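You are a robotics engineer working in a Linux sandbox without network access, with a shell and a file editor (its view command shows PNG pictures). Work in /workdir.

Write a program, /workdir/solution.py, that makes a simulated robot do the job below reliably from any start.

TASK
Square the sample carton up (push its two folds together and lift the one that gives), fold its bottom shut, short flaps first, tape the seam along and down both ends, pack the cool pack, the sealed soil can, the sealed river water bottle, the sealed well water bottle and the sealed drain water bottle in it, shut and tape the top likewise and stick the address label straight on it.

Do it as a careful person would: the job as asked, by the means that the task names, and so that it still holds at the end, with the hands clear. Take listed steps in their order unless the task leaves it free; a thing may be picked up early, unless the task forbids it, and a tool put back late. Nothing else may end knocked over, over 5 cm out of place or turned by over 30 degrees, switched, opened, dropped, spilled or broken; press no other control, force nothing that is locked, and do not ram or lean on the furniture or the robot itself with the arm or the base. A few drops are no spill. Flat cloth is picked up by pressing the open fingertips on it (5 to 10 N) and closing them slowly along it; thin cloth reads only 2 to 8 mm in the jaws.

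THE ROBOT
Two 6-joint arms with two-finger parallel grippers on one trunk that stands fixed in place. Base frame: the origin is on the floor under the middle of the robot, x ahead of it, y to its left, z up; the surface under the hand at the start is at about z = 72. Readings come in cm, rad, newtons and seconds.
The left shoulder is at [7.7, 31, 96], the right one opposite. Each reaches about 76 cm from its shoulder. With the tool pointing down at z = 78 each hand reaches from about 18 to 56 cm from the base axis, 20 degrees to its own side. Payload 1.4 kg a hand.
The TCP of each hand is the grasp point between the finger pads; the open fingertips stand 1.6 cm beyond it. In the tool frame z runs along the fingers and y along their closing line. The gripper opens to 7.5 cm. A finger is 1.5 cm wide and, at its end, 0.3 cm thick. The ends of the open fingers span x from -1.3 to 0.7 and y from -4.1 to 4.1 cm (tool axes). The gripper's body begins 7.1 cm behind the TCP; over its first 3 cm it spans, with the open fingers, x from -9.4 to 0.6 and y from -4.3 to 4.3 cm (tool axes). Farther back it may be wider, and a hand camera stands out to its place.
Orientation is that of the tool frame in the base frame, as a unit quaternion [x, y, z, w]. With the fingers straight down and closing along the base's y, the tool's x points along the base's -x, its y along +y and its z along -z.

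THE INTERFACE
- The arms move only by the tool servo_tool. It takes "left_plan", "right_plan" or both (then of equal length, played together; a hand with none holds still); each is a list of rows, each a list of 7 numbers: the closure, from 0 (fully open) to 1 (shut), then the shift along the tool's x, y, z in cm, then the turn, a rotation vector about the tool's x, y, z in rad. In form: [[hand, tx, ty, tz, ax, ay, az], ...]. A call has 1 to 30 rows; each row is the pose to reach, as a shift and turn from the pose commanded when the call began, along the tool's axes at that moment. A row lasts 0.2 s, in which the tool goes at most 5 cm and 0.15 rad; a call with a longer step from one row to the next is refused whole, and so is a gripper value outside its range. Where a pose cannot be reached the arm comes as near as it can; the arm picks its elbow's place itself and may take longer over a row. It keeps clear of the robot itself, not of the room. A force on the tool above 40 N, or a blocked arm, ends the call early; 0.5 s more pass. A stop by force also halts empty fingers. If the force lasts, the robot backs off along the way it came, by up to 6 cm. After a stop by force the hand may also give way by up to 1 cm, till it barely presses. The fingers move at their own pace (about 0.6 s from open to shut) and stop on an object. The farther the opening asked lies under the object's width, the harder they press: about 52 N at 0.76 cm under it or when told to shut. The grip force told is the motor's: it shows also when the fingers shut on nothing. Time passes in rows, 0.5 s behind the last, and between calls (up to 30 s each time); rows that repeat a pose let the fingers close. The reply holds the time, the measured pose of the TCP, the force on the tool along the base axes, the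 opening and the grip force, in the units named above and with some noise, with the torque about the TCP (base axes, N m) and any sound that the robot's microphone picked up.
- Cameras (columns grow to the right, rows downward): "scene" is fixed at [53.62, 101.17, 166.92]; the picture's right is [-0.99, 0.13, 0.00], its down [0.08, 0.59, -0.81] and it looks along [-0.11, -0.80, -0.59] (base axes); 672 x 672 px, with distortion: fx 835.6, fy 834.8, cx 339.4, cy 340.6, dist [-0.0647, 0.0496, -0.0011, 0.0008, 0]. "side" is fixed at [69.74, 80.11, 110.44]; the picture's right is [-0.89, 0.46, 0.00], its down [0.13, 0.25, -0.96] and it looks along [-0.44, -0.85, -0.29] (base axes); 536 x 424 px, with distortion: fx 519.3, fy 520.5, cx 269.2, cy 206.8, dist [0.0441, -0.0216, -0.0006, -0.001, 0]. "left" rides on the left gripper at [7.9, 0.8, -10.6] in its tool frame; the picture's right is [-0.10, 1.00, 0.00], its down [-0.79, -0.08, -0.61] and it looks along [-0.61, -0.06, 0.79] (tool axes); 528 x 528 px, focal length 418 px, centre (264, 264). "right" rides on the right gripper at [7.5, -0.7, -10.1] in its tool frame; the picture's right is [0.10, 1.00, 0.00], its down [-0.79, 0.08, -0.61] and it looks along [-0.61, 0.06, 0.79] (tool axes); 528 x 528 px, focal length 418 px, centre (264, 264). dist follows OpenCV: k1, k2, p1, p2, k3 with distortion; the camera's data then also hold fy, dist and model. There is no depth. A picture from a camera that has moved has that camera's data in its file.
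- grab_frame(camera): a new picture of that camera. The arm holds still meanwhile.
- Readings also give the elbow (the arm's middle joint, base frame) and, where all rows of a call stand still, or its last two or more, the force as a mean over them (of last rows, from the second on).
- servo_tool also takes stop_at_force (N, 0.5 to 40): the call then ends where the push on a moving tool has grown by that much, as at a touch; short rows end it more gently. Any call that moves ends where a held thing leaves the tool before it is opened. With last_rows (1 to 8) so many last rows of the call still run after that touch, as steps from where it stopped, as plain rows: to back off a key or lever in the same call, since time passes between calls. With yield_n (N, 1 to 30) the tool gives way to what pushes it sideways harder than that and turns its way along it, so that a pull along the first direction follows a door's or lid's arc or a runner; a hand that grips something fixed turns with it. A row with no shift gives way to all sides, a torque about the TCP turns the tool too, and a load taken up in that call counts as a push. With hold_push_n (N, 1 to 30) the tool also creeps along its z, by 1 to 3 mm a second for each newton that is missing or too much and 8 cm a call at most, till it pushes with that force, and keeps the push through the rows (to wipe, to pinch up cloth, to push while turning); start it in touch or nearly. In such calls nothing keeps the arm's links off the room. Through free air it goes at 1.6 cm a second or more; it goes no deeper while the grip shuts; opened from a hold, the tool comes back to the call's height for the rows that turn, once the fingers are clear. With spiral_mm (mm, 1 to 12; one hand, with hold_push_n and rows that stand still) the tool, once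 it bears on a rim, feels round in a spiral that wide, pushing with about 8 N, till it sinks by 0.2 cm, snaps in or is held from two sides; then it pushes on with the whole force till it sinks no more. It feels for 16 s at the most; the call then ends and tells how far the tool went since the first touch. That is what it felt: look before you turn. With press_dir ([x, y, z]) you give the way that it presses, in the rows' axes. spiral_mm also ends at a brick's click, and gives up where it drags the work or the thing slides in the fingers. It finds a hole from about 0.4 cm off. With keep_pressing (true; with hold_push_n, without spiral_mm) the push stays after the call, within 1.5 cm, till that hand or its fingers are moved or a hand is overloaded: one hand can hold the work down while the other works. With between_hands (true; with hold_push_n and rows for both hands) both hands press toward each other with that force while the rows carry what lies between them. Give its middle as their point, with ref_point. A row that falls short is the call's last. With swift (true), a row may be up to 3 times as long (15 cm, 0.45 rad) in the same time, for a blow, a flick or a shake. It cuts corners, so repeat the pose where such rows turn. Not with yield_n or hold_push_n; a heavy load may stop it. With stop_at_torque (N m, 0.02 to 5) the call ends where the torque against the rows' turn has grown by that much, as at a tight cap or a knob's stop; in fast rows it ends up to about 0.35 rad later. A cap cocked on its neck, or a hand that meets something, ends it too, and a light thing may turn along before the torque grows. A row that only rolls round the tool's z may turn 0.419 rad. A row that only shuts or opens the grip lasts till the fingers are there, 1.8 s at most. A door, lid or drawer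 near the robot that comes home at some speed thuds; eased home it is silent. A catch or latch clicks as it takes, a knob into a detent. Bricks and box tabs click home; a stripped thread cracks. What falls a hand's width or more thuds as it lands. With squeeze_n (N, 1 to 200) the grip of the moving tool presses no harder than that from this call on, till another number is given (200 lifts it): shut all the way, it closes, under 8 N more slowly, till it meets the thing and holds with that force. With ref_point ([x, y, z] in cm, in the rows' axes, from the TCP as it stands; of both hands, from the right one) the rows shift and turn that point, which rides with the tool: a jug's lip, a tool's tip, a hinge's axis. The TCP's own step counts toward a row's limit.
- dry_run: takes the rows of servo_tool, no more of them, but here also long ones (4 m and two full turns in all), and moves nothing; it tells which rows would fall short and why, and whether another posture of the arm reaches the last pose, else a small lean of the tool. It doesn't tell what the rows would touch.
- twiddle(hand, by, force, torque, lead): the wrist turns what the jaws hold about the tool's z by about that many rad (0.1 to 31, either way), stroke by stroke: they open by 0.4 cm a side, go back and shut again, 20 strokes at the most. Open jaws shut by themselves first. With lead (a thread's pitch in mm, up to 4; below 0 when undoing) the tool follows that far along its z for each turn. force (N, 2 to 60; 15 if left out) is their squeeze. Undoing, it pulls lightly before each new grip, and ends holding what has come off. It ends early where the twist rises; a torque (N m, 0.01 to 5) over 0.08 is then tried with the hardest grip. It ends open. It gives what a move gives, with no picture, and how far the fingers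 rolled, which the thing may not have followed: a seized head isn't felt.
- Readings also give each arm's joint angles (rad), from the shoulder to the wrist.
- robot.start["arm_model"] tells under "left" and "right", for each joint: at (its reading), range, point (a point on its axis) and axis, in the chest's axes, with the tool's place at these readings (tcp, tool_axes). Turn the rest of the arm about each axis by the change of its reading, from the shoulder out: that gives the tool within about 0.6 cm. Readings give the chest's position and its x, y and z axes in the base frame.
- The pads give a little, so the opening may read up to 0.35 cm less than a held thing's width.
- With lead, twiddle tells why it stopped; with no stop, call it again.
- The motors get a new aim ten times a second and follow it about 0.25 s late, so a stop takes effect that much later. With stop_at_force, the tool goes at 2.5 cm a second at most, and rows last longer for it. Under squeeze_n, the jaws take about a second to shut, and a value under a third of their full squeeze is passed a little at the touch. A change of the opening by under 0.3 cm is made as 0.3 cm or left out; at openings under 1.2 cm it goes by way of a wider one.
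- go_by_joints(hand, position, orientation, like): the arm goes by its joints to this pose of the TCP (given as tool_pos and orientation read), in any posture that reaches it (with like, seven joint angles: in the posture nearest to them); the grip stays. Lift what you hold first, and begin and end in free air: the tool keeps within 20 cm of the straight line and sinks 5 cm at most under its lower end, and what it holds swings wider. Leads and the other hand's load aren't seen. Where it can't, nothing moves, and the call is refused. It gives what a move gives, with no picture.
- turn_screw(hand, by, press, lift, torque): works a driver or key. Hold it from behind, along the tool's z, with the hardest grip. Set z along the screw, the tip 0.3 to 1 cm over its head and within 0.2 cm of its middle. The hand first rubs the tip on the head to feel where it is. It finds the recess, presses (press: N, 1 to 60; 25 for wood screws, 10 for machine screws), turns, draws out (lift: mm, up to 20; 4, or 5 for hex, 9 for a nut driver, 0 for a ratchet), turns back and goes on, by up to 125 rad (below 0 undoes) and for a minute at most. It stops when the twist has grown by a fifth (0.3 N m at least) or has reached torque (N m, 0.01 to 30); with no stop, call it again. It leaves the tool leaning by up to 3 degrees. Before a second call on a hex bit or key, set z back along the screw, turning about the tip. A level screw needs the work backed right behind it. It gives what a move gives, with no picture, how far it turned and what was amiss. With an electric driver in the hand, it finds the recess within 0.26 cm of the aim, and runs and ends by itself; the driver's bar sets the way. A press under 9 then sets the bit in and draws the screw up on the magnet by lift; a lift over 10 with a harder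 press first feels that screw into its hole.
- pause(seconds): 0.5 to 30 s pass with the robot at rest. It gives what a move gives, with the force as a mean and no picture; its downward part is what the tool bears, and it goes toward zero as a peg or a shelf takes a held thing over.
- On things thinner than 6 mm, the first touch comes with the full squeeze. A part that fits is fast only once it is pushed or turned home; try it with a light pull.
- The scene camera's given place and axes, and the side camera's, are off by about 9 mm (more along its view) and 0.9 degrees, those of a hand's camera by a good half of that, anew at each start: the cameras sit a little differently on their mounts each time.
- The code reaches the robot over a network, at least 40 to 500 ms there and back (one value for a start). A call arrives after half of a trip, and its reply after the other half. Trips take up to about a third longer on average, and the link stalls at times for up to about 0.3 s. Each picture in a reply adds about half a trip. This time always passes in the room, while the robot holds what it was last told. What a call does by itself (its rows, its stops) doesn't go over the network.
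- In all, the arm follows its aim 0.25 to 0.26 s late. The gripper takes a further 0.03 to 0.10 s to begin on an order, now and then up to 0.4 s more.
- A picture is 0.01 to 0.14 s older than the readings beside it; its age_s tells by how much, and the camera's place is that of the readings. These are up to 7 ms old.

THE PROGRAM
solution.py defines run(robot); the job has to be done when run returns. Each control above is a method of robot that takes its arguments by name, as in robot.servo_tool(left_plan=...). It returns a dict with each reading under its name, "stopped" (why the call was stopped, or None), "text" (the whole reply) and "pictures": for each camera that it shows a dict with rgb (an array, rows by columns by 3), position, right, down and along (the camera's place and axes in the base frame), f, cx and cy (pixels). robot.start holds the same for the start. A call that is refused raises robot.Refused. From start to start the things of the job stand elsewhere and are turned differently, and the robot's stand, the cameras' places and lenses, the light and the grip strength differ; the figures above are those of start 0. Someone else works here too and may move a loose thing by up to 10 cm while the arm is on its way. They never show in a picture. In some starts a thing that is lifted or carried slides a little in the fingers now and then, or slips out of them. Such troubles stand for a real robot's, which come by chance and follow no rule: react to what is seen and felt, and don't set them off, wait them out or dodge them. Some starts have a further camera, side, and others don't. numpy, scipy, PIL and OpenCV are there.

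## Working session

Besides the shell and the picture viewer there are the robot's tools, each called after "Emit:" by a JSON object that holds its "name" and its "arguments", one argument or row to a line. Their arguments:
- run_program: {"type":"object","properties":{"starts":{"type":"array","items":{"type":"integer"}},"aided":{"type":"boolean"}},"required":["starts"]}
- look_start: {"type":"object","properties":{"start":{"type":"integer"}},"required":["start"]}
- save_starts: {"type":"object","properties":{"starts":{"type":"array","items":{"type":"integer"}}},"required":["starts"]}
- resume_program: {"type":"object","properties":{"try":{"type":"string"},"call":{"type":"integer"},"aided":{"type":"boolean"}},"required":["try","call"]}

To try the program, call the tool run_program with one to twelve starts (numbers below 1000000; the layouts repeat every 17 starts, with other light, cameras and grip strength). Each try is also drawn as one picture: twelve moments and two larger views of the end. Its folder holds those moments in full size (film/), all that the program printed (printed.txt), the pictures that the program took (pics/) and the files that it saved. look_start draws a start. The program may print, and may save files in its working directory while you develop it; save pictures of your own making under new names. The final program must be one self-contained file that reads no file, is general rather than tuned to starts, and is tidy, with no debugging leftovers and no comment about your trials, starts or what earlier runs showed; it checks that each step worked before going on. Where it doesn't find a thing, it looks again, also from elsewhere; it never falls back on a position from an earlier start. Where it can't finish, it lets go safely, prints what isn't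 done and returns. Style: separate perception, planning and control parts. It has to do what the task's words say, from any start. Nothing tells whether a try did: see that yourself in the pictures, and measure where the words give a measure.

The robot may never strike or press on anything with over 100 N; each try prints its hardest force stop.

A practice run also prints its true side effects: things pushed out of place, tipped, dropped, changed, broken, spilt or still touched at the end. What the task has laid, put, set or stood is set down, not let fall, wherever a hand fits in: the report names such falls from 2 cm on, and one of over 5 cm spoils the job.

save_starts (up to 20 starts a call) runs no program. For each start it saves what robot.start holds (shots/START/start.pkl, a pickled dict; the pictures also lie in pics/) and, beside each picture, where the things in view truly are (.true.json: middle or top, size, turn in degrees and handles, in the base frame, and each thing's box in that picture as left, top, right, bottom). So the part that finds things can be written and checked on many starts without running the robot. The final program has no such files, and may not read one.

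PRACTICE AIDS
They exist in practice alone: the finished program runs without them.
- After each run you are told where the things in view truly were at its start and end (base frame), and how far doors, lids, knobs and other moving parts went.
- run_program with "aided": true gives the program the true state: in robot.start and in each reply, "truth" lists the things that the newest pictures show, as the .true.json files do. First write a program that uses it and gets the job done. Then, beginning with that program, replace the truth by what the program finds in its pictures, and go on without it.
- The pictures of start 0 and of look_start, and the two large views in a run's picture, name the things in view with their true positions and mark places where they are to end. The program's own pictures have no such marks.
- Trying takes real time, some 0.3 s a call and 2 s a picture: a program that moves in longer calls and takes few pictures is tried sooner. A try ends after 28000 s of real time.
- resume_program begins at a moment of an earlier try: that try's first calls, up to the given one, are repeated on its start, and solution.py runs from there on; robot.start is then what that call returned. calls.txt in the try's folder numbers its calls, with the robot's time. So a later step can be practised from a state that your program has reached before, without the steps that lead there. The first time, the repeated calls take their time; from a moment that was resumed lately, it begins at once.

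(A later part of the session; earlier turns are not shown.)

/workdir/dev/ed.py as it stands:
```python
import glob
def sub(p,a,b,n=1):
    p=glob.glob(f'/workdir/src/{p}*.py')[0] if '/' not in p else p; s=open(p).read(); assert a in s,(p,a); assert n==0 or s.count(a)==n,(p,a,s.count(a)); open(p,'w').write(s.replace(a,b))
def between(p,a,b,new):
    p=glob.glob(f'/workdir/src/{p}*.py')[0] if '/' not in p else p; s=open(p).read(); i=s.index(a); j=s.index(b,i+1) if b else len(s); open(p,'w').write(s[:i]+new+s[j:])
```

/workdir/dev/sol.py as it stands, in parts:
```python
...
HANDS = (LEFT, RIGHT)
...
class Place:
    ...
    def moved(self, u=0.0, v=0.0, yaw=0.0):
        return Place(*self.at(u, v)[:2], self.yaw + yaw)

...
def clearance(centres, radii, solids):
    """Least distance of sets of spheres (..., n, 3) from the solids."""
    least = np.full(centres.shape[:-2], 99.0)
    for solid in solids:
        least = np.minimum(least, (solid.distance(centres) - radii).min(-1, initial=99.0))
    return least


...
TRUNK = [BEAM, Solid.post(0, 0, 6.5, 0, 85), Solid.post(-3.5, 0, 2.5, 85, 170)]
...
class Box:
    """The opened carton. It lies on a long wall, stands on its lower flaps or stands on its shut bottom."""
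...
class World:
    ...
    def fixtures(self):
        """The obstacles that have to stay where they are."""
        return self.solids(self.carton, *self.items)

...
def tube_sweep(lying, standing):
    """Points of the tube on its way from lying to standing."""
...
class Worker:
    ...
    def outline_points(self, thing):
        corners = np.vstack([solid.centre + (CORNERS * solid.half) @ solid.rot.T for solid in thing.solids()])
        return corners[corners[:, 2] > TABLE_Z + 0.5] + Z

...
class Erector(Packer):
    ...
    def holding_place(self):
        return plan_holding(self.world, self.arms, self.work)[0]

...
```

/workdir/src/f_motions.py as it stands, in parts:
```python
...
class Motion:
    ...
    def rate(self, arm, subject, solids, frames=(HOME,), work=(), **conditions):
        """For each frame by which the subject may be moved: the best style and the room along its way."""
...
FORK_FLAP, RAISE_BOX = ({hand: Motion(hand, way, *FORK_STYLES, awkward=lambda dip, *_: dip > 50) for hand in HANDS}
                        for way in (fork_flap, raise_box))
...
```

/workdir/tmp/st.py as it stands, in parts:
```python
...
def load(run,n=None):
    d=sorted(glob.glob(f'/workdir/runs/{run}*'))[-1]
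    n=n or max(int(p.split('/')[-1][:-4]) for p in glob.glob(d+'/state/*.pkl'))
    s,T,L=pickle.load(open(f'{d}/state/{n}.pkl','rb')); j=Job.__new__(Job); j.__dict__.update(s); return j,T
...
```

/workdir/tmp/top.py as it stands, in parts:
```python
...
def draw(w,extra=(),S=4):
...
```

```bash
cd /workdir; dev/lq runs/132_start49 40 260; dev/show calibrate Eyes sight_all 2>/dev/null | head -170
```

```text
# d_perception.py
class Eyes:
    """Takes pictures and knows where the cameras truly are."""
    def __init__(self, hands):
        self.hands = hands
        self.told_mounts, self.reference = {}, {}
        self.mount_errors = {name: np.zeros(6) for name in (*HANDS, 'scene')}
        for hand in HANDS:
            pos, rot = hands.read_pose(hand)
            eye, axes = camera_pose(hands.reading['pictures'][hand])
            self.told_mounts[hand] = (eye - pos) @ rot, rot.T @ axes
        self.told_mounts['scene'] = camera_pose(hands.reading['pictures']['scene'])
    def mount(self, name):
        """A hand camera's pose in its tool frame, or the scene camera's in the base frame."""
        (pos, rot), error = self.told_mounts[name], self.mount_errors[name]
        return pos + error[:3], rot @ from_rotvec(error[3:])
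    def aim_cameras(self, pictures):
        """Give the pictures their cameras' true poses."""
        for name in self.told_mounts:
            own = [picture for picture in pictures if picture.name == name]
            pos, rot = (np.array([part] * len(own)) for part in self.mount(name))
            if own and name in HANDS:
                arm, (q, wrench, drag) = self.hands.arms[name], np.stack([picture.posture for picture in own], 1)
                origin, axes = arm.pose(q + arm.bending(q, wrench, drag))
                pos, rot = origin + apply(axes, pos), axes @ rot
            for picture, pose in zip(own, zip(pos, rot)):
                picture.pos, picture.rot = pose
    def take(self, name):
        data = self.hands.call('grab_frame', camera=name)['pictures'][name]
        colours = log_colours(data['rgb'])
        reference = table_colour(colours)
        if reference is not None:
            self.reference.setdefault(name, []).append(reference)
        reference = np.median(self.reference.get(name, [[-0.08, -0.14, 5.05]]), 0)
        posture = None
        if name in HANDS:
            (eye, axes), (offset, tilt) = camera_pose(data), self.told_mounts[name]
            joints = self.hands.arms[name].solve(eye - axes @ tilt.T @ offset, axes @ tilt.T)[0]
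            posture = np.array([joints, self.hands.wrench(name), self.hands.drag[name]])
        picture = Picture(name, data, colours - reference, posture)
        self.aim_cameras([picture])
        self.hide_robot(picture)
        return picture
    def hide_robot(self, picture):
        picture.hide(BEAM_BALLS, np.full(len(BEAM_BALLS), 5.0), DULL)
        for hand in HANDS:
            centres, radii = self.hands.spheres(hand)[0][:len(RADII)], RADII
            picture.hide(centres, radii + (0.7 if hand == picture.name else 2.5), DULL)
            if hand != picture.name:
                picture.hide(centres[len(HAND):], radii[len(HAND):] + 1, {PALE})
# d_perception.py
def calibrate(eyes, pictures, sightings):
    """Find the joints' offsets, the cameras' mounts and the things' places that explain the sightings.
    sightings: (thing, picture, the place where that picture alone shows the thing).
    """
    arms = eyes.hands.arms
    things = list(dict.fromkeys(thing for thing, _, _ in sightings))
    own = {hand: [picture for picture in pictures if picture.name == hand] for hand in HANDS}
    fingers = {hand: (own[hand][0], finger_ends(own[hand])) for hand in HANDS}
    starts = np.array([thing.place.numbers for thing in things])
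    spread = np.concatenate([OFFSET_SPREAD] * 2 + [MOUNT_SPREAD] * 2 + [2 * MOUNT_SPREAD]
                            + [[10, 10, 20]] * len(things))
    matches = [(thing, Edges(picture, *placed_outlines(thing, place.numbers)[0], 0.6))
               for thing, picture, place in sightings]
    def adopt(steps):
        parts = (steps * spread)[:30].reshape(5, 6)
        arms[LEFT].offset, arms[RIGHT].offset = parts[:2]
        eyes.mount_errors = dict(zip((*HANDS, 'scene'), parts[2:]))
        eyes.aim_cameras(pictures)
        for thing, numbers in zip(things, starts + (steps * spread)[30:].reshape(-1, 3)):
            thing.place = Place(*numbers)
    def errors(steps):
        adopt(steps)
        vertices = {thing: thing.place.world(np.vstack(thing.outlines[0][0])) for thing in things}
        parts = [edges.errors(vertices[thing]) for thing, edges in matches]
        for hand, (picture, pixels) in fingers.items():
            pos, rot = eyes.mount(hand)
            seen = (FINGER_ENDS - pos) @ rot
            parts.append(np.nan_to_num(seen[:, :2] / seen[:, 2:] * picture.focal + picture.centre - pixels).ravel())
        return parts
    # The errors along one outline go together, so a long outline counts as a few points. An outline
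    # that stays far off, as when its thing was moved meanwhile, loses its weight.
    steps = np.zeros(len(spread))
    for tolerance in (60, 12, 4, 2.5):
        weights = np.concatenate([np.full(len(part), (len(part) + 1) ** -0.3 / (1 + (part / tolerance) ** 2).mean())
                                  for part in errors(steps) if len(part)])
        steps = least_squares(lambda trial: np.r_[weights * np.concatenate(errors(trial)), trial], steps,
                              max_nfev=3).x
    return float(np.median(np.abs(np.concatenate(errors(steps)))))
# j_worker.py
    def sight_all(things, pictures):
        sightings = [(thing, picture, sight(thing, picture)) for thing in things for picture in pictures]
        return [sighting for sighting in sightings if sighting[2] is not None]grep: /workdir/runs/runs/132_start49/log.txt: No such file or directory
```

```bash
cd /workdir; cat dev/lq; dev/lq 132_start49 40 260; cat tmp/st.py
```

```text
#!/bin/bash
# quiet log: hide uneventful single-hand moves
grep -v "^#[^|]*e-\?0\.[0-9],-\?0\.[0-9],-\?0\.[0-9] a[0-3] g[0-9.]* $" /workdir/runs/$1/log.txt | cut -c1-${3:-190} | tail -${2:-100}
   off addre[-2.   0.5  1. ] tape [-0.6  1.8  1.5] carto[-1.5  0.3  1.3] cool [-2.1 -0.2  1.1] soil [-2.2  0.4  0. ] river[-2.   0.4  0. ] well [-1.7  0.6  0. ] drain[-2.1  0.2  0. ]
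== checkpoint 75 2 make room  cpu=52 t=198
#82 slide_flat:2651 L 33,-8,74 e-0.2,0.0,0.1 a0 g0.0 | R 35,-37,74 e-0.1,0.1,-0.0 a0 g0.0 
   T [38.5, -16.1, 72.2] yaw -67 tilt 0 | Bw=178 Lw=2 Rw=2
#83 slide_flat:2652 L 33,-8,73 e-0.2,-0.1,0.3 a1 g0.0 F0,0,-4 | R 35,-37,73 e-0.1,0.0,0.2 a0 g0.0 F0,0,-4 
#84 slide_flat:2653 L 49,-8,73 e1.1,-0.1,0.3 a3 g0.0 F2,-1,-4 | R 29,-31,73 e0.3,0.0,0.2 a1 g0.0 F-1,2,-4 
   T [48.1, -16.8, 72.3] yaw -110 tilt 1 |
#85 slide_flat:2655 L 49,-8,80 e0.2,0.5,-0.5 a1 g0.0 | R 29,-31,80 e-0.1,-0.0,0.0 a1 g0.0 
   find carton [  45.8  -16.1 -109.2] err [-2.3  0.6  0.8] [0.9, 0.58]
#95 prise_flat:2685 L 50,-4,73 e0.2,-0.2,0.9 a1 g0.0 | R 36,-44,73 e-0.2,-0.1,0.0 a0 g0.0 
#96 prise_flat:2686 L 50,-4,71 e0.4,-0.4,1.0 a1 g0.0 | R 36,-44,71 e-0.3,0.1,0.8 a1 g0.0 
#97 prise_flat:2688 L 51,-4,72 e0.2,-0.2,0.9 a1 g0.0 | R 36,-44,73 e-0.3,0.1,-0.2 a1 g0.0 
   T [48.2, -16.4, 72.2] yaw -110 tilt 0 |
   T [48.4, -15.9, 72.2] yaw -110 tilt 0 |
   T [48.6, -15.5, 72.2] yaw -110 tilt 0 |
#107 skim:776 R 38,-39,73 e-0.1,-1.1,-0.5 a2 g0.0 
#108 pop_open:2668 R 38,-40,75 e-0.3,0.5,-0.1 a1 g0.0 F2,5,0 
   T [48.9, -15.0, 72.9] yaw -111 tilt 4 |
#109 pop_open:2670 R 39,-37,82 e-1.2,1.6,-0.5 a4 g0.0 F3,9,-3 
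   T [50.1, -11.9, 74.8] yaw -114 tilt 13 |
#110 square_up:2714 R 45,-20,87 e2.8,-11.0,-0.5 a24 g0.0 F1,3,-3 
   T [55.3, -8.0, 76.4] yaw -103 tilt 22 |
   T [51.8, -10.6, 72.2] yaw -115 tilt 0 |
#112 square_up:2717 L 51,-0,84 e-0.1,0.0,0.1 a0 g0.0 | R 36,-43,91 e-0.1,-0.0,-0.2 a0 g0.0 
   box  [  48.7  -10.  -113.5   -1.4    0.     0.4   -0.9    0.8] err [-3.   0.6  1.5 -3.4  0.   0.4 -0.9  0.8] (np.float64(0.5806451612903226), 2)
Setback while trying to square the carton up: the carton has closed again
#117 let_go:3331 L 51,-0,84 e-0.0,0.0,0.3 a0 g0.0 | R 29,-32,108 e-0.1,-0.0,-0.1 a0 g7.5 
   box  [  48.7  -10.  -113.5   -1.4    0.     0.4   -0.9    0.8] err [-3.   0.6  1.5  nan  0.   0.4 -0.9  0.8] (np.float64(0.5806451612903226), 2)
Setback while trying to square the carton up: the carton is not to be seen as expected
#125 let_go:3331 L 37,51,111 e-0.1,0.2,-0.1 a0 g1.6 | R 37,-51,111 e-0.1,-0.1,-0.1 a0 g7.5 
   box  [  48.7  -10.  -113.5   -1.4    0.     0.4   -0.9    0.8] err [-3.   0.6  1.5  nan  0.   0.4 -0.9  0.8] (np.float64(0.5806451612903226), 2)
Setback while trying to square the carton up: the carton is not to be seen as expected
#130 let_go:3331 L 37,51,111 e-0.1,0.2,-0.1 a0 g3.2 | R 37,-51,111 e-0.1,-0.1,-0.1 a0 g7.5 
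   box  [  48.7  -10.  -113.5   -1.4    0.     0.4   -0.9    0.8] err [-3.   0.6  1.5  nan  0.   0.4 -0.9  0.8] (np.float64(0.5806451612903226), 2)
Setback while trying to square the carton up: the carton is not to be seen as expected
   off addre[-2.   0.5  1. ] tape [-0.6  1.8  1.5] cool [-2.1 -0.2  1.1] soil [-2.2  0.4  0. ] river[-2.   0.4  0. ] well [-3.8 -4.   0. ] drain[-2.1  0.2  0. ]
== checkpoint 133 2 square the carton up FAILED cpu=2 t=308
#135 let_go:3331 L 37,51,111 e-0.2,0.2,-0.1 a0 g4.8 | R 37,-51,111 e-0.0,-0.1,-0.0 a0 g7.5 
Not done: square the carton up; stand it up; fold the short bottom flaps; fold the long bottom flaps; tape the bottom; turn the box over; pack the samples; fold the short top flaps; fold the long top flaps; tape the top; take the label; stick the label on; put
== checkpoint 137 end t=312
import sys,pickle,glob,time; sys.path.insert(0,'/workdir/dev')
import sol
from sol import *
from plan import why
np.set_printoptions(precision=1,suppress=True,linewidth=220)
def load(run,n=None):
    d=sorted(glob.glob(f'/workdir/runs/{run}*'))[-1]
    n=n or max(int(p.split('/')[-1][:-4]) for p in glob.glob(d+'/state/*.pkl'))
    s,T,L=pickle.load(open(f'{d}/state/{n}.pkl','rb')); j=Job.__new__(Job); j.__dict__.update(s); return j,T
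import json
def picture(j,path,posture=None):
    d=json.load(open(path[:-4]+'.json')); d['rgb']=cv2.imread(path)[...,::-1]; name=path[:-4].split('_')[-1]
    class R:
        Refused=Exception
        def grab_frame(s,camera): return {'pictures':{camera:d},'text':''}
    j.hands.robot=R(); return j.eyes.take(name)
import os
def frames(run):
    run=sorted(glob.glob('/workdir/runs/'+run+'*'))[-1]
    calls=[int(l.split()[0]) for l in open(run+'/calls.txt') if 'grab_frame' in l]
    fs=[f for f in sorted(glob.glob(run+'/pics/*.png'),key=lambda f:int(os.path.basename(f).split('_')[0])) if '/000_' not in f]
    return dict(zip(calls[len(calls)-len(fs):],fs))
def proj(p,P):
    px=p.project(P); return px[0] if isinstance(px,tuple) else px
```

```bash
cd /workdir; head -c 900 runs/132_start49/printed.txt; echo; for d in runs/132_start*; do echo -n "$d: "; grep -m1 "^{" $d/log.txt | sed 's/.*} //' | tr '\n' ' '; grep -m1 "^   off" $d/log.txt | cut -c1-200; done; ls tmp/*.py | tr '\n' ' '; dev/show OFFSET_SPREAD MOUNT_SPREAD locate_box
```

```text
/workdir/dev/sol.py:2351: RuntimeWarning: Mean of empty slice.
  q, seen, eyes = sample_views(arm, self.eyes.mount(hand), points.mean(0, keepdims=True), distances,
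numpy/_core/_methods.py:136: RuntimeWarning: invalid value encountered in divide
  ret = um.true_divide(

runs/132_start36: 0.7505001895982106    off
runs/132_start37: 0.6319104207572386    off addre[ 0.8 -1.5 -1.3] cool [ 0.9 -1.5 -1.2] soil [ 1.2 -1.2  0. ] river[ 0.9 -1.3  0. ] well [ 1.2 -1.3  0. ] drain[ 1.3 -1.4  0. ]
runs/132_start38: 0.6875254430181101    off addre[-0.8  1.4  1.1] cool [-1.   1.4  1.8] soil [-1.   1.1  0. ] river[-9.5  0.8  0. ] well [-1.   1.1  0. ] drain[-1.4  1.1  0. ]
runs/132_start40: 0.583261773092884    off leafl[1.4 0.4 1.6] tape [ 1.3 -0.3  0.5]
runs/132_start41: 0.869383589905364    off
runs/132_start42: 0.8498198827649321    off addre[-1.   1.2  2.5] cool [-1.4  0.7  1.4] soil [-1.8  0.9  0. ] river[-1.1  1.3  0. ] drain[-1.1  1.4  0. ]
runs/132_start43: 0.7580478512029308    off leafl[-0.9 -1.1 -1.3]
runs/132_start48: 0.6774352206052431    off cool [-1.3  0.3 -0.4]
runs/132_start49: 0.6318639162510995    off addre[-2.   0.5  1. ] carto[-1.5  0.3  1.3] cool [-2.1 -0.2  1.1] soil [-2.2  0.4  0. ] river[-2.   0.4  0. ] well [-1.6  0.5  0. ] drain[-2.1  0.2  0. ]
runs/132_start51: 0.9059850359007677    off
runs/132_start52: 0.7882040822383963    off leafl[ 1.3 -0.3  1.6] tape [ 1.3 -1.1  2.1]
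runs/132_start56: 0.7550138709448753    off
tmp/a1.py tmp/a2.py tmp/a3.py tmp/bl.py tmp/c1.py tmp/cal.py tmp/cal2.py tmp/cal3.py tmp/cal4.py tmp/colstat.py tmp/d18.py tmp/draw.py tmp/dry2.py tmp/f1.py tmp/f10.py tmp/f2.py tmp/f3.py tmp/f4.py tmp/f5.py tmp/f6.py tmp/f7.py tmp/f8.py tmp/f9.py tmp/fd.py tmp/fe.py tmp/fe2.py tmp/fing.py tmp/fitf.py tmp/fitk.py tmp/fk.py tmp/fk2.py tmp/flt.py tmp/fv.py tmp/g1.py tmp/g10.py tmp/g2.py tmp/g3.py tmp/g4.py tmp/g5.py tmp/g6.py tmp/g7.py tmp/g8.py tmp/g9.py tmp/h1.py tmp/h2.py tmp/hs.py tmp/k1.py tmp/k2.py tmp/k3.py tmp/l1.py tmp/l2.py tmp/l3.py tmp/l4.py tmp/lay.py tmp/leaf.py tmp/lf.py tmp/ly.py tmp/maps.py tmp/off.py tmp/p1.py tmp/p2.py tmp/p3.py tmp/p4.py tmp/p5.py tmp/p6.py tmp/p7.py tmp/p8.py tmp/p9.py tmp/pin.py tmp/plan.py tmp/q.py tmp/region.py tmp/s.py tmp/s1.py tmp/sq.py tmp/st.py tmp/t1.py tmp/t2.py tmp/t3.py tmp/t4.py tmp/top.py tmp/tp.py tmp/w1.py tmp/w2.py tmp/w3.py tmp/w4.py tmp/w5.py tmp/w6.py tmp/w7.py tmp/w8.py tmp/wl.py # d_perception.py
def locate_box(guesses, pictures, spread, scale=3):
    """The box whose silhouette and outline fit the pictures, and the share of the outline that does.
    spread: how far each of a guess's numbers may be off.
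    """
    spread, middle = np.array(spread, float), guesses[0].place.at(0, 0, 10)
    votes = [np.select([picture.classes == CARD, among(picture.classes, {DARK, HIDDEN})], [1.0, 0.0], -1.0)
             * (scale * max(10, picture.depth(middle)) / picture.focal[0]) ** 2 for picture in pictures]
    votes = [cv2.resize(vote, tuple(np.array(vote.shape[::-1]) // scale), interpolation=cv2.INTER_AREA) for vote in votes]
    def area(guess, steps):
        pieces = np.array(guess.like(guess.numbers + steps * spread).pieces())
        return sum((vote * silhouette(picture, pieces, scale)).sum()
                   for picture, vote in zip(pictures, votes)) - 2 * steps @ steps
    def fit(guess):
        steps, score = climb(partial(area, guess), np.eye(len(spread))[spread > 0])
        found = guess.like(guess.numbers + steps * spread)
        return score + (80 * roofed(found, pictures) if found.lying else 0), found
    _, box = max(map(fit, guesses), key=lambda pair: pair[0])
    numbers, quality = fit_outlines(lambda trial: [(box.like(trial).pieces(), {CARD}, SEEN - {CARD, DARK})],
                                    box.numbers, spread / 2, pictures)
    return box.like(numbers), quality
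```

```bash
cd /workdir/dev; python3 - <<'EOF'
from ed import *
sub('j_','return corners[corners[:, 2] > TABLE_Z + 0.5] + Z','return corners[corners[:, 2] > min(TABLE_Z + 0.6, corners[:, 2].max()) - 0.1] + Z')
EOF
./build; cd ..; dev/lq 132_start56 45 200; dev/show plan_raising plan_squaring plan_layout plan_holding raising_zone
```

```text
#133 prise_flat:2685 L 37,13,73 e-0.0,-0.1,0.1 a0 g0.0 | R 48,-28,73 e0.1,0.0,0.2 a0 g0.0 
   T [39.7, 0.4, 72.2] yaw -75 tilt 0 | Rw=2
#134 prise_flat:2686 L 37,13,71 e0.0,-0.1,0.6 a0 g0.0 | R 48,-28,71 e-0.1,0.1,0.7 a1 g0.0 
#135 prise_flat:2688 L 37,13,72 e-0.0,0.0,0.3 a0 g0.0 | R 48,-28,73 e-0.2,0.1,-0.3 a1 g0.0 
   T [39.6, 1.0, 72.2] yaw -75 tilt 0 |
   T [39.5, 1.5, 72.2] yaw -75 tilt 0 |
#143 skim:776 R 46,-24,73 e0.5,-1.1,-0.4 a3 g0.0 
#144 pop_open:2668 R 47,-25,75 e-0.4,-0.1,-0.6 a1 g0.0 F-1,5,0 
   T [39.3, 1.5, 72.7] yaw -75 tilt 3 |
#145 pop_open:2670 R 46,-22,82 e-0.5,0.6,0.2 a2 g0.0 F-2,9,-3 
   T [39.3, 2.2, 72.2] yaw -76 tilt 0 | Bw=141 Lw=39 Rw=39
#146 square_up:2714 R 41,-4,87 e-0.7,-0.2,-0.6 a2 g0.0 F-1,3,-3 
   T [40.4, -0.4, 72.8] yaw -74 tilt 3 | Bw=58 Lw=122 Rw=122
   T [40.6, 1.2, 72.2] yaw -77 tilt 0 | Bw=132 Lw=48 Rw=48
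#148 square_up:2717 L 36,17,84 e0.1,-0.0,-0.0 a0 g0.0 | R 48,-28,91 e-0.1,-0.1,-0.4 a0 g0.0 
   box  [ 40.9   1.6 -78.3  48.3   1.9   2.5   2.5  -0. ] err [ 0.3  0.4 -1.3  0.3  1.9  2.5  2.5 -0. ] (np.float64(0.7682291666666666), 2)
   off
== checkpoint 151 3 square the carton up  cpu=2 t=420
#156 raise_by_flap:2751 R 44,-3,96 e-0.3,-0.0,2.8 a2 g3.3 
   T [45.6, 3.3, 82.8] yaw -89 tilt 49 | Bb=17 Bt=-3 Bw=135 Lw=45 Rb=-10 Rw=45
#157 raise_by_flap:2751 R 48,-2,97 e-0.1,0.0,3.2 a3 g3.3 
   T [47.0, 3.0, 84.3] yaw -91 tilt 56 | Bt=-5 Bw=126 Lw=54 Rb=-8 Rw=54
#158 raise_by_flap:2752 R 48,-2,97 e-0.1,0.0,3.2 a3 g3.3 
   T [42.8, -9.5, 85.7] yaw -123 tilt 66 | Bb=7 Bt=-1 Bw=148 Lw=32 Rb=-4 Rw=32
#161 raise_by_flap:2759 R 40,-17,103 e-0.2,0.3,0.2 a1 g3.5  heard: thud
   T [34.5, -13.3, 72.2] yaw -81 tilt 0 | Bb=5 Bw=136 Lw=44 Rw=44
   box  [ 34.9 -12.9 -81.9  46.7   1.9   8.8   1.   -0. ] err [ 0.4  0.4 -0.9  2.3  1.9  8.8  1.  -0. ] (np.float64(0.8653846153846154), 2)
Setback while trying to stand it up: the carton does not stand
#167 let_go:3331 L 27,7,122 e-0.0,0.1,0.1 a0 g7.5 | R 40,-17,103 e-0.1,0.3,0.3 a1 g3.5 
   T [34.5, -13.3, 72.2] yaw -81 tilt 0 | Rb=-2
   box  [ 34.5 -12.  -81.2  42.3   1.1   4.9   1.8  -0.7] err [ 0.   1.3 -0.2 -2.1  1.1  4.9  1.8 -0.7] (np.float64(0.7183544303797469), 2)
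Setback while trying to stand it up: no room to stand the carton up
#178 let_go:3331 L 37,51,111 e0.1,0.1,-0.2 a0 g7.5 | R 23,-20,103 e0.0,0.1,0.1 a0 g7.5 
   box  [ 34.5 -12.3 -80.9  43.    0.4   3.9   2.1   0.4] err [ 0.   1.   0.1 -1.4  0.4  3.9  2.1  0.4] (np.float64(0.75), 2)
Setback while trying to stand it up: no room to stand the carton up
#187 let_go:3331 L 37,51,111 e0.1,0.1,-0.1 a0 g7.5 | R 20,-16,103 e-0.1,0.0,0.3 a1 g7.5 
   box  [ 34.9 -13.3 -81.8  44.3   2.6   4.7   1.3   1.2] err [ 0.4  0.  -0.8 -0.1  2.6  4.7  1.3  1.2] (np.float64(0.7835051546391752), 2)
Setback while trying to stand it up: no room to stand the carton up
   off
== checkpoint 194 3 stand it up FAILED cpu=4 t=514
#196 let_go:3331 L 37,51,111 e0.1,0.1,-0.1 a1 g7.5 | R 28,-28,103 e-0.0,0.1,0.1 a0 g7.5 
   find tape gun [ -1.8 -50.9 350.8] err [ 0.7  0.1 -0.2] [0.73, 0.57]
   find tape gun [  1.1 -47.7 326.3] err [0.7 0.  0.3] [0.73, 0.49]
Not done: stand it up; fold the short bottom flaps; fold the long bottom flaps; tape the bottom; turn the box over; pack the samples; fold the short top flaps; fold the long top flaps; tape the top; t
== checkpoint 216 end t=568
# g_layout.py
def plan_holding(world, arms, work):
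    """Where both hands can hold the tube square, near the work place, and how much room they have there."""
    box, fixtures, floor = Box(HOME, 90), world.fixtures(), patch((-12, 12), (-8.4, 8.4), 3.0, 2.6)
    swings = grid((0, -8, -16, -24, -32), (0, -3))
    places = [work.moved(shift - HALF_LENGTH, yaw=swing).moved(HALF_LENGTH) for swing, shift in swings]
    rooms = np.min([motion.rate(arms[motion.hand], box, fixtures, places)[1]
                    for motion in (*HOLD_SQUARE.values(), FOLD_SHORT[LEFT])]
                   + [[min(world.table.inset(place.world(floor)).min() + 1, clearance(place.world(floor), 0.0, fixtures))
                       for place in places]], 0)
    best = (np.minimum(rooms, 2.5) + swings @ [0.03, 0.08]).argmax()
    return places[best], rooms[best]
# g_layout.py
def plan_raising(arms, lying, place, solids):
    """How to stand the lying tube up at a place: the room, the hand, its style and the standing tube."""
    best = (-np.inf,)
    for twist in (0, -15, 12, -30):
        standing = Box(place.moved(yaw=twist), lying.shear)
        room = min(3, clearance(tube_sweep(lying, standing), 0.0, solids + TRUNK) + 1,
                   *(Motion(hand, lambda box: [pinch_end(box, hand).opened(5).backed(off) for off in (0, PINCH_HOVER)])
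                     .rate(arms[hand], standing, solids)[1][0] for hand in HANDS))
        for hand in HANDS:
            (style,), (ease_of_arm,) = RAISE_BOX[hand].rate(arms[hand], (lying, standing), solids)
            if min(room, ease_of_arm) > best[0] + 0.2:
                best = min(room, ease_of_arm), hand, style, standing
    return best
# g_layout.py
def raising_zone(lying, hand, style, standing, berth=BERTH):
    return np.vstack([as_spheres(tube_sweep(lying, standing), berth), FORK_FLAP[hand].sweep(lying, style)])
# g_layout.py
def plan_squaring(world, arms, work, zone):
    """The place for squaring the carton up, with its merit and all spheres that have to be free."""
    fixtures, sheet = world.fixtures(), patch(FLAT_ENDS, (-FLAT_SIDE, FLAT_SIDE), 0.6, 3.0)
    tips = np.array([[FLAT_ENDS[0] - 3, 0, 0], [FLAT_ENDS[1] + 3, 0, 0], [0, FLAT_SIDE, 0]])
    for step in (1, 0.5):                                           # where places are scarce, they are sought closer
        places = [world.carton.place] + [Place(*numbers).moved(-8) for numbers in grid(
            np.arange(28, 54, 1.5 * step), np.arange(-32, 16, 2 * step), np.arange(-135, -44, 6 * step))]
        places = [place for place in places if world.table.inset(place.world(tips)).min() > 2
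                  and world.table.inset(place.world(sheet)).min() > -6 and place.world(sheet)[:, 0].min() > 16.5
                  and clearance(place.world(sheet), 0.0, fixtures) > 0.8]
        if len(places) > 200:
            break
    if not places:
        return None
    ratings = [motion.rate(arms[motion.hand], HOME, fixtures, places) for motion in (STOP_FOLD, LIFT_FOLD)]
    rooms = np.minimum(np.minimum(ratings[0][1], ratings[1][1]), np.maximum(
        *(FORK_FLAP[hand].rate(arms[hand], Box(HOME.moved(*DRIFT), TUBE_SHEAR, True), fixtures, places)[1] for hand in HANDS)))
    def merit(place, room, spheres):
        return (min(room, 2) + 0.2 * min(room, 3) - 0.4 * len(in_the_way(world, spheres))
                - place.distance(work) / 60 + 0.4 * (place is world.carton.place))
    plans = []
    for index in np.flatnonzero(rooms > -0.6):
        place = places[index]
        spheres = np.vstack([zone, as_spheres(place.moved(*DRIFT).world(sheet), BERTH), STOP_FOLD.sweep(place, ratings[0][0][index]),
                             LIFT_FOLD.sweep(place, ratings[1][0][index])])
        plans.append((merit(place, rooms[index], spheres), place, rooms[index], spheres))
    best, (holding, _) = None, plan_holding(world, arms, work)
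    for bound, place, room, spheres in sorted(plans, key=lambda plan: -plan[0])[:40]:
        if best and best[0] >= bound:
            break
        lying = Box(place.moved(*DRIFT), TUBE_SHEAR, True)
        raising, hand, style, standing = plan_raising(arms, lying, holding, fixtures)
        path = slide_path(world, place) if raising > -0.6 else None
        if path and plan_slide(world, arms, path[:5], fixtures) and plan_slide(world, arms, path[4:], fixtures):
            spheres = np.vstack([spheres, raising_zone(lying, hand, style, standing),
                                 *(as_spheres(stop.world(sheet), BERTH / 2) for stop in path[1:])])
            if not best or merit(place, min(room, raising), spheres) > best[0]:
                best = merit(place, min(room, raising), spheres), place, spheres
    return best
# g_layout.py
def plan_layout(world, arms):
    """Where to square up, where to work, and the spheres that the items have to be clear of."""
    tried, best = [], None
    for merit, work, zone in plan_work(world, arms):
        if len(tried) < (2 if best else 6) and all(work.distance(other) > 4 for other in tried):
            tried.append(work)
            squaring = plan_squaring(world, arms, work, zone)
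            if squaring and (not best or merit + squaring[0] > best[0]):
                best = merit + squaring[0], squaring[1], work, squaring[2]
    if not best:
        raise Setback('no room to work in')
    return best[1:]
```

```bash
cd /workdir; dev/show Motion tube_sweep carry_tube raised_flap lying_like fork_flap RAISE_BOX FORK_FLAP pinch_end | head -150; cat tmp/top.py | head -40; grep -n "def why" -A22 tmp/plan.py
```

```text
# f_motions.py
class Motion:
    """A step of one hand. way(subject, *style) gives its targets; the styles come best first.
    An awkward style counts as having less room, so it is used only where no other will do.
    """
    def __init__(self, hand, way, *choices, awkward=lambda *style: False):
        self.hand, self.way, self.styles = hand, way, list(itertools.product(*choices))
        self.awkward = np.array([awkward(*style) for style in self.styles])
    def rate(self, arm, subject, solids, frames=(HOME,), work=(), **conditions):
        """For each frame by which the subject may be moved: the best style and the room along its way."""
        ways = [self.way(subject, *style) for style in self.styles]
        pos, rot, gap = (np.array([[getattr(target, part) for target in way] for way in ways])
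                         for part in ('pos', 'rot', 'gap'))
        rooms = np.full((len(frames), len(ways)), 1.5 + room_at_work(pos, rot, gap, work).min(-1) if work else 9.0)
        fit = rooms[0] > min(1.5, rooms.max() - 0.5) if work else rooms[0] > 0
        origins = np.array([frame.origin for frame in frames])[:, None, None]
        axes = np.array([frame.rot for frame in frames])[:, None, None]
        for batch in np.array_split(np.arange(len(frames)), min(len(frames), 1 + len(frames) * pos.size // 30000)):
            poses = origins[batch] + apply(axes[batch], pos[fit] - HOME.origin), axes[batch] @ rot[fit]
            cells = np.ix_(batch, fit)
            rooms[cells] = np.minimum(rooms[cells], ease(arm, *poses, gap[fit], solids, **conditions).min(-1))
        rooms = np.where(self.awkward, np.minimum(rooms, np.clip(0.4 * rooms, 0, 1)), rooms)
        best = (np.minimum(rooms, 3) - 0.3 * np.linspace(0, 1, len(ways)) - 99 * ~fit).argmax(-1)
        return [self.styles[index] for index in best], rooms[np.arange(len(frames)), best]
    def sweep(self, subject, style):
        """The spheres of the hand along its way."""
        centres = np.vstack([hand_spheres(target.pos, target.rot, target.gap) for target in self.way(subject, *style)])
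        return np.c_[centres, np.resize(HAND[:, 3], len(centres))]
# f_motions.py
def raised_flap(box, tilt, dip, skew, roll, slack=0.0):
    """The hand at the flap while the tube is tipped up about its far end; the flap's edge lies over the lower finger."""
    rise, reach, slant = 2 * HALF_WIDTH * sin(box.shear), box.middle + FLAT_SIDE, max(0, dip - tilt)
    edge = box.place.at(1.4 * HALF_WIDTH * cos(box.shear), box.middle - reach * cos(tilt) + rise * sin(tilt),
                        reach * sin(tilt) + rise * cos(tilt))
    depth, rot = FORK_DEPTH - slant / 60, turn(box.place.u, -dip) @ box.place.aim(90 + skew * np.sign(roll), 0, roll)
    gap = min(FULL_GAP, 0.9 + 1.25 * depth * sin(slant) / cos(slant) + 1.3 * slack)
    return Target.tip(edge + depth * rot[:, 2], rot, gap, finger(-np.sign(roll), gap - 2 * slack - 0.4))
# f_motions.py
def fork_flap(box, dip, skew, roll):
    under = raised_flap(box, 0, dip, skew, roll, slack=1.3)
    lifts = [raised_flap(box, tilt, slope, skew, roll) for tilt, slope in np.linspace((0, dip), (PINCH_TILT,) * 2, 5)]
    return [under.backed(5.5).raised(4), under.backed(5.5), under] + lifts
# f_motions.py
def lying_like(box):
    """The lying tube that would become this standing one if it were tipped up on the spot."""
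    foot = box.place.world(-HALF_WIDTH * heading(box.shear))
    return Box(Place(*foot[:2], box.place.yaw).moved(v=-box.middle), box.shear, True, box.on_flaps)
# f_motions.py
def carry_tube(lying, standing, skew, roll):
    """While the tube hangs, its flap bends a little."""
    return [raised_flap(box, tilt, tilt + 4 * height, skew, roll).opened(0).raised(height)
            for box, tilt, height in carry_stages(lying, standing)]
# f_motions.py
def pinch_end(box, hand):
    """A short flap between the fingers. The two hands stand askew, so that a push squares the tube."""
    place, sign = box.place, OUTWARD[hand]
    point = place.at(sign * HALF_LENGTH, 0, box.top + 5.4) + (2 * sign + 1.5) * heading(place.yaw + box.shear)
    return Target.tip(point, place.aim(box.shear, 54), 0)
# g_layout.py
def tube_sweep(lying, standing):
    """Points of the tube on its way from lying to standing."""
    corners = lying.place.local(np.vstack(lying.pieces())) - FLAT_SIDE * Y
    corners = np.vstack([corners, (corners[:, None] + corners[::5]).reshape(-1, 3)[::7] / 2])
    stages = [(lying, 0, 0), (lying, 24, 0)] + carry_stages(lying, standing)
    points = np.vstack([box.place.world(corners @ spin(0, math.radians(tilt)) + FLAT_SIDE * Y) + height * Z
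                        for box, tilt, height in stages + [(stages[-1][0], 90, 0)]])
    return np.maximum(points, [-np.inf, -np.inf, TABLE_Z + 2])
from plan import *
def draw(w,extra=(),S=4):
    im=np.full((150*S,100*S,3),255,np.uint8); px=lambda P:np.int32(np.c_[(P[:,0]+10)*S,(75-P[:,1])*S])
    cv2.polylines(im,[px(w.table.place.world(np.array([[-1,-1,0],[-1,1,0],[1,1,0],[1,-1,0]])*[*w.table.half,0]))],True,(0,120,200),2)
    def sol(s,c,t=1):
        P=s.centre+(CORNERS*s.half)@s.rot.T; r=getattr(s,'radius',0) or getattr(s,'rounding',0) or getattr(s,'round',0)
        if r: cv2.circle(im,tuple(px(s.centre[None])[0].tolist()),int(r*S),c,t)
        else: cv2.polylines(im,[cv2.convexHull(px(P))],True,c,t)
    for s in TRUNK: sol(s,(128,128,128))
    for s in w.table.surroundings()[1:2]: sol(s,(200,200,0))
    for t in w.things():
        if t.place is not None:
            for s in t.solids(): sol(s,(0,0,255) if t is w.gun else (0,0,0))
    for h in HANDS: cv2.circle(im,tuple(px(ARMS[h].base[None])[0].tolist()),12,(255,0,0),2)
    for s,c in extra: sol(s,c)
    for x in range(0,90,10): cv2.putText(im,str(x),((x+10)*S-8,150*S-5),0,.35,(0,0,0))
    for y in range(-70,71,10): cv2.putText(im,str(y),(2,(75-y)*S+4),0,.35,(0,0,0))
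    return im
if __name__=='__main__':
    ims=[]
    for n in map(int,sys.argv[1:]):
        w=world_of(n); im=draw(w); cv2.putText(im,f'{n} gun {w.gun.place.numbers}',(30,15),0,.5,(0,0,0)); ims.append(im)
    cv2.imwrite('z.png',np.hstack(ims))
12:def why(h,t,solids=(),work=(),other=None,held=None,tag=''):
13-    arm=ARMS[h]; q,lee=arm.solve(t.pos,t.rot); S=arm.spheres(q,t.gap); o,r=S[PAST_TIP],RADII[PAST_TIP]; d={'ik':20*lee,'trunk':trunk_clearance(S)-1.5,'table':((o[:,2]-r-72)/TAPER).min()}
14-    if len(solids): d['solids']=clearance(S,RADII,solids)
15-    if len(work):
16-        m=np.array([(s.distance(o)-r)/TAPER for s in work]); i,k=np.unravel_index(m.argmin(),m.shape); k=PAST_TIP[k]; d[f'work{i}@{HAND[k,:3] if k<len(HAND) else k}']=m.min()
17-    if other is not None: d['other']=separation(S,RADII,*other)
18-    d['all']=room_left(arm,q,t.gap,solids,other,() if held is None else held)
19-    print('   ',tag,{k:round(float(v),1) for k,v in d.items() if v<3},np.degrees(q).round())
```

```bash
cd /workdir/tmp; dev=../dev; cat > r1.py <<'EOF'
from st import *
from top import draw
j,T=load('132_start56',194); w=j.world; lying=w.carton; print(lying.numbers, j.work.numbers, j.holding_place().numbers)
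solids=w.solids(lying); arms=j.arms
for h in HANDS:
    print(h,FORK_FLAP[h].rate(arms[h],lying,solids), FORK_FLAP[h].rate(arms[h],lying,w.fixtures()))
place=j.holding_place()
for twist in (0,-15,12,-30):
    standing=Box(place.moved(yaw=twist),lying.shear)
    print(twist,clearance(tube_sweep(lying, standing), 0.0, solids + TRUNK)+1,[RAISE_BOX[h].rate(arms[h],(lying,standing),solids) for h in HANDS])
cv2.imwrite('z.png',draw(w,[(s,(0,200,0)) for s in Box(place,90).solids()]))
EOF
python3 r1.py; grep -n "RAISE_BOX\|FORK_FLAP\|^def carry_stages" -A4 ../src/f_motions.py | head -40
```

```text
[ 34.9 -13.3 -81.8  44.3   2.6   4.7   1.3   1.2] [ 42. -18. -60.] [ 34.2 -17.  -92. ]
left ([(55, -18, 90)], array([-1.6])) ([(55, -18, 90)], array([-1.6]))
right ([(55, 0, -90)], array([-1.3])) ([(55, 0, -90)], array([-1.3]))
0 2.6238175923813887 [([(42, -30, 90)], array([-3.1])), ([(55, 0, -90)], array([-1.3]))]
-15 2.6238175923813887 [([(42, -30, 90)], array([-3.3])), ([(55, 0, -90)], array([-1.3]))]
12 2.6238175923813887 [([(42, -30, 90)], array([-3.5])), ([(55, 0, -90)], array([-1.3]))]
-30 2.6238175923813887 [([(35, -30, 90)], array([-4.4])), ([(55, 0, -90)], array([-1.3]))]
114:def carry_stages(lying, standing):
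115-    """The tube's places, tilts and heights while it is carried to where it shall stand, and set down leaning."""
116-    goal, hanging = lying_like(standing).place, hanging_tilt(lying)
117-    stages = ((0, 0, PINCH_TILT, 0), (0.04, 3, (PINCH_TILT + hanging) / 2, 0.6), (0.16, 2.5, hanging - 3, 1.5),
118-              (0.55, 1.5, hanging + 4, 1.5), (1, 0, hanging + 13, 1.4), (1, 0, hanging + 16, 0), (1, 0, 79, 0))
--
134:FORK_FLAP, RAISE_BOX = ({hand: Motion(hand, way, *FORK_STYLES, awkward=lambda dip, *_: dip > 50) for hand in HANDS}
135-                        for way in (fork_flap, raise_box))
136-
137-# Folding. The subject is the standing box.
138-
```

```bash
cd /workdir; dev/build; ls dev/once.py 2>/dev/null; cat solution.py | head -20; cat dev/summ
```

```text
import sys; sys.path.insert(0,'/workdir/dev')
def run(robot):
    import devrun; devrun.run(robot)
#!/bin/bash
# summary of runs: checkpoints, setbacks, aborts
for d in /workdir/runs/$1*; do echo "--- $(basename $d): $(grep '^== ' $d/log.txt | awk '{printf "%s@%s ", $4, $3}')"; grep -h "Setback\|Trying\|ABORT\|Error\|MOVED\|Not done\|labelled\|thud\|FAILED" $d/log.txt | cut -c1-${2:-150}; done
```

Emit:
{"name": "run_program", "arguments": {
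  "starts": [69,57,61,63,66,53,55,58,62,64,65,67],
  "aided": true
}}

```text
start 69: the program ran to its end; ended at 1964 s after 748 calls; force stops 0; side effects: none; picture: runs/136_start69/film.png
truly, at the start (base frame, cm): sample carton middle [25.0, -15.9, 72.2], turned -125.0 degrees; cool pack middle [39.7, 9.2, 73.2], turned 52.0 degrees; sample carton inside top [21.4, -13.4, 80.3], turned -125.0 degrees; sealed soil can middle [53.3, 19.9, 73.6], turned -119.0 degrees; sealed river water bottle middle [32.0, 12.6, 75.8], turned 25.0 degrees; sealed well water bottle middle [35.2, -3.2, 75.8], turned 62.0 degrees; sealed drain water bottle middle [46.5, -6.7, 75.8], turned 28.0 degrees; address label middle [50.0, 6.5, 79.5], turned -146.0 degrees; sample carton left wall middle [27.0, -13.0, 72.8], turned to 2.0 degrees (shut 90.0, open 0.0); sample carton left top flap middle [34.2, -18.0, 72.8], turned to 0.0 degrees (shut 90.0, open 0.0); sample carton front top flap middle [32.6, -21.1, 72.2], turned to 0.0 degrees (shut 90.0, open 0.0); sample carton left bottom flap middle [19.8, -8.1, 72.8], turned to 0.0 degrees (shut 90.0, open 0.0); label feeder middle [51.5, 4.3, 75.7], turned -146.0 degrees; sample carton front bottom flap middle [17.5, -10.7, 72.2], turned to 0.0 degrees (shut 90.0, open 0.0); sample carton back wall middle [15.9, -29.1, 73.1], turned to 178.0 degrees (shut 90.0, open 0.0); sample carton back top flap middle [23.5, -34.3, 73.1], turned to 0.0 degrees (shut 90.0, open 0.0)
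truly, at the end (base frame, cm): sample carton middle [48.2, -12.0, 77.2], turned -62.0 degrees; cool pack middle [41.8, -16.2, 73.9], turned -60.0 degrees; sample carton inside top [41.0, -15.8, 72.8], turned -62.0 degrees; sealed soil can middle [41.2, -15.9, 76.7], turned -78.0 degrees; sealed river water bottle middle [36.7, -8.1, 76.5], turned -155.0 degrees; sealed well water bottle middle [45.1, -24.2, 76.5], turned 61.0 degrees; sealed drain water bottle middle [36.2, -18.8, 76.1], turned 59.0 degrees; address label middle [44.0, -13.8, 82.5], turned -151.0 degrees; carton leaflet middle [28.6, -58.8, 85.3], turned -135.0 degrees; sample carton right top flap middle [44.5, -22.6, 81.9], turned to 89.8 degrees (shut 90.0, open 0.0); sample carton back top flap middle [37.4, -17.8, 82.3], turned to 89.5 degrees (shut 90.0, open 0.0)
truly, parts that move: sample carton left wall turns from 90 (shut) to 0 (open) degrees: 2 at the start, 2 to 92 on the way, 89.7 at the end; sample carton left top flap turns from 90 (shut) to 0 (open) degrees: 0 at the start, 0 to 107.4 on the way, 89.8 at the end; sample carton front top flap turns from 90 (shut) to 0 (open) degrees: 0 at the start, -29.3 to 90.1 on the way, 90.1 at the end; sample carton left bottom flap turns from 90 (shut) to 0 (open) degrees: 0 at the start, 0 to 115.3 on the way, 89.7 at the end; sample carton front bottom flap turns from 90 (shut) to 0 (open) degrees: 0 at the start, -16.9 to 90.3 on the way, 90 at the end; sample carton back wall turns from 90 (shut) to 0 (open) degrees: 178 at the start, 88 to 178 on the way, 90.3 at the end; sample carton back top flap turns from 90 (shut) to 0 (open) degrees: 0 at the start, -2.6 to 90.3 on the way, 89.5 at the end; sample carton back bottom flap turns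 from 90 (shut) to 0 (open) degrees: 0 at the start, -3.8 to 90.3 on the way, 90 at the end

start 57: the program ran to its end; ended at 1909 s after 778 calls; force stops 0; side effects: none; picture: runs/136_start57/film.png
truly, at the start (base frame, cm): sample carton middle [51.9, -13.0, 72.2], turned -142.0 degrees; cool pack middle [50.3, 12.7, 73.2], turned 96.0 degrees; sample carton inside top [49.2, -9.5, 80.3], turned -142.0 degrees; sealed soil can middle [62.2, 18.0, 73.6], turned 123.0 degrees; sealed river water bottle middle [63.3, 3.5, 75.8], turned 104.0 degrees; sealed well water bottle middle [73.2, 6.0, 75.8], turned 29.0 degrees; sealed drain water bottle middle [73.4, 21.7, 75.8], turned -78.0 degrees; address label middle [77.9, -6.7, 79.5], turned -158.0 degrees; sample carton back bottom flap middle [33.7, -15.8, 73.1], turned to 0.0 degrees (shut 90.0, open 0.0); sample carton right bottom flap middle [31.2, -18.3, 72.5], turned to -0.0 degrees (shut 90.0, open 0.0); sample carton back wall middle [39.4, -22.9, 73.1], turned to 178.0 degrees (shut 90.0, open 0.0); sample carton front bottom flap middle [46.3, -5.9, 72.2], turned to 0.0 degrees (shut 90.0, open 0.0); sample carton left bottom flap middle [49.3, -4.0, 72.8], turned to 0.0 degrees (shut 90.0, open 0.0); sample carton back top flap middle [45.1, -30.1, 73.1], turned to 0.0 degrees (shut 90.0, open 0.0); sample carton left wall middle [54.7, -10.8, 72.8], turned to 2.0 degrees (shut 90.0, open 0.0); sample carton front top flap middle [57.6, -20.2, 72.2], turned to 0.0 degrees (shut 90.0, open 0.0)
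truly, at the end (base frame, cm): sample carton middle [49.2, -14.1, 77.2], turned -61.0 degrees; cool pack middle [42.3, -17.5, 73.9], turned 119.0 degrees; sample carton inside top [42.1, -18.1, 72.8], turned -61.0 degrees; sealed soil can middle [42.2, -17.9, 76.7], turned 3.0 degrees; sealed river water bottle middle [37.4, -10.3, 76.5], turned -167.0 degrees; sealed well water bottle middle [46.4, -26.5, 76.5], turned -95.0 degrees; sealed drain water bottle middle [37.1, -20.6, 76.1], turned 66.0 degrees; address label middle [44.6, -16.3, 82.5], turned -153.0 degrees; carton leaflet middle [46.1, -56.6, 85.3], turned -138.0 degrees; red tape gun middle [19.9, -43.0, 74.9], turned -45.0 degrees; sample carton back top flap middle [38.5, -20.1, 82.3], turned to 89.8 degrees (shut 90.0, open 0.0); sample carton right wall middle [47.7, -28.3, 77.2], turned to 89.8 degrees (shut 90.0, open 0.0)
truly, parts that move: sample carton back bottom flap turns from 90 (shut) to 0 (open) degrees: 0 at the start, -6.1 to 90.3 on the way, 90 at the end; sample carton right bottom flap turns from 90 (shut) to 0 (open) degrees: -0 at the start, -1.5 to 119.1 on the way, 89.7 at the end; sample carton back wall turns from 90 (shut) to 0 (open) degrees: 178 at the start, 64.2 to 178 on the way, 90.2 at the end; sample carton front bottom flap turns from 90 (shut) to 0 (open) degrees: 0 at the start, -6.5 to 90.3 on the way, 90 at the end; sample carton left bottom flap turns from 90 (shut) to 0 (open) degrees: 0 at the start, 0 to 126.8 on the way, 89.7 at the end; sample carton back top flap turns from 90 (shut) to 0 (open) degrees: 0 at the start, 0 to 90.3 on the way, 89.8 at the end; sample carton left wall turns from 90 (shut) to 0 (open) degrees: 2 at the start, 2 to 115.8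 on the way, 89.8 at the end; sample carton front top flap turns from 90 (shut) to 0 (open) degrees: 0 at the start, -22.2 to 90.3 on the way, 90.2 at the end

start 61: the program ran to its end; ended at 652 s after 209 calls; force stops 0; side effects: none; picture: runs/136_start61/film.png
truly, at the start (base frame, cm): sample carton middle [32.7, 1.3, 72.2], turned -129.0 degrees; cool pack middle [57.2, 12.3, 73.2], turned 104.0 degrees; sample carton inside top [29.3, 4.1, 80.3], turned -129.0 degrees; sealed soil can middle [56.0, 30.0, 73.6], turned 163.0 degrees; sealed river water bottle middle [67.8, 25.4, 75.8], turned -154.0 degrees; sealed well water bottle middle [50.9, 24.3, 75.8], turned 56.0 degrees; sealed drain water bottle middle [76.7, 12.3, 75.8], turned 37.0 degrees; address label middle [65.0, -4.2, 79.5], turned -162.0 degrees; sample carton back wall middle [22.7, -11.1, 73.1], turned to 178.0 degrees (shut 90.0, open 0.0); sample carton left bottom flap middle [28.1, 9.6, 72.8], turned to 0.0 degrees (shut 90.0, open 0.0); sample carton back bottom flap middle [15.6, -5.4, 73.1], turned to 0.0 degrees (shut 90.0, open 0.0); sample carton back top flap middle [29.8, -16.8, 73.1], turned to 0.0 degrees (shut 90.0, open 0.0); sample carton left wall middle [34.9, 4.1, 72.8], turned to 2.0 degrees (shut 90.0, open 0.0); sample carton front bottom flap middle [25.6, 7.1, 72.2], turned to 0.0 degrees (shut 90.0, open 0.0); sample carton front top flap middle [39.9, -4.4, 72.2], turned to 0.0 degrees (shut 90.0, open 0.0); sample carton left top flap middle [41.8, -1.4, 72.8], turned to 0.0 degrees (shut 90.0, open 0.0)
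truly, at the end (base frame, cm): sample carton middle [32.7, 1.3, 72.2], turned -129.0 degrees; cool pack middle [57.2, 12.3, 73.2], turned 104.0 degrees; sample carton inside top [29.3, 4.1, 80.3], turned -129.0 degrees; sealed soil can middle [56.0, 30.0, 73.6], turned 163.0 degrees; sealed river water bottle middle [67.8, 25.4, 75.8], turned -154.0 degrees; sealed well water bottle middle [50.9, 24.3, 75.8], turned 56.0 degrees; sealed drain water bottle middle [76.7, 12.3, 75.8], turned 37.0 degrees; address label middle [65.0, -4.2, 79.5], turned -162.0 degrees; carton leaflet middle [36.3, -51.6, 85.3], turned -135.0 degrees
truly, parts that move: sample carton back wall turns from 90 (shut) to 0 (open) degrees: 178 at the start, 178 to 178 on the way, 178 at the end; sample carton left bottom flap turns from 90 (shut) to 0 (open) degrees: 0 at the start, 0 to 0 on the way, 0 at the end; sample carton back bottom flap turns from 90 (shut) to 0 (open) degrees: 0 at the start, 0 to 0 on the way, 0 at the end; sample carton back top flap turns from 90 (shut) to 0 (open) degrees: 0 at the start, 0 to 0 on the way, 0 at the end; sample carton left wall turns from 90 (shut) to 0 (open) degrees: 2 at the start, 2 to 2 on the way, 2 at the end; sample carton front bottom flap turns from 90 (shut) to 0 (open) degrees: 0 at the start, 0 to 0 on the way, 0 at the end; sample carton front top flap turns from 90 (shut) to 0 (open) degrees: 0 at the start, 0 to 0 on the way, 0 at the end; sample carton left top flap turns from 90 (shut) to 0 (open) degrees: 0 at the start, 0 to 0 on the way, 0 at the end

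start 63: the program ran to its end; ended at 583 s after 220 calls; force stops 0; side effects: none; picture: runs/136_start63/film.png
truly, at the start (base frame, cm): sample carton middle [40.5, -7.4, 72.2], turned -156.0 degrees; cool pack middle [53.7, 4.9, 73.2], turned -45.0 degrees; sample carton inside top [38.7, -3.3, 80.3], turned -156.0 degrees; sealed soil can middle [57.4, 33.5, 73.6], turned 19.0 degrees; sealed river water bottle middle [62.1, 23.1, 75.8], turned -84.0 degrees; sealed well water bottle middle [43.4, 17.2, 75.8], turned 102.0 degrees; sealed drain water bottle middle [66.7, 16.2, 75.8], turned -12.0 degrees; address label middle [69.5, 0.9, 79.5], turned -128.0 degrees; sample carton back bottom flap middle [22.2, -5.5, 73.1], turned to 0.0 degrees (shut 90.0, open 0.0); sample carton back wall middle [25.9, -13.8, 73.1], turned to 178.0 degrees (shut 90.0, open 0.0); sample carton right bottom flap middle [19.1, -7.3, 72.5], turned to -0.0 degrees (shut 90.0, open 0.0); sample carton front bottom flap middle [36.8, 1.0, 72.2], turned to 0.0 degrees (shut 90.0, open 0.0); sample carton back top flap middle [29.5, -22.2, 73.1], turned to 0.0 degrees (shut 90.0, open 0.0); sample carton left bottom flap middle [40.2, 2.0, 72.8], turned to 0.0 degrees (shut 90.0, open 0.0); sample carton left wall middle [43.7, -6.0, 72.8], turned to 2.0 degrees (shut 90.0, open 0.0); sample carton front top flap middle [44.2, -15.8, 72.2], turned to 0.0 degrees (shut 90.0, open 0.0)
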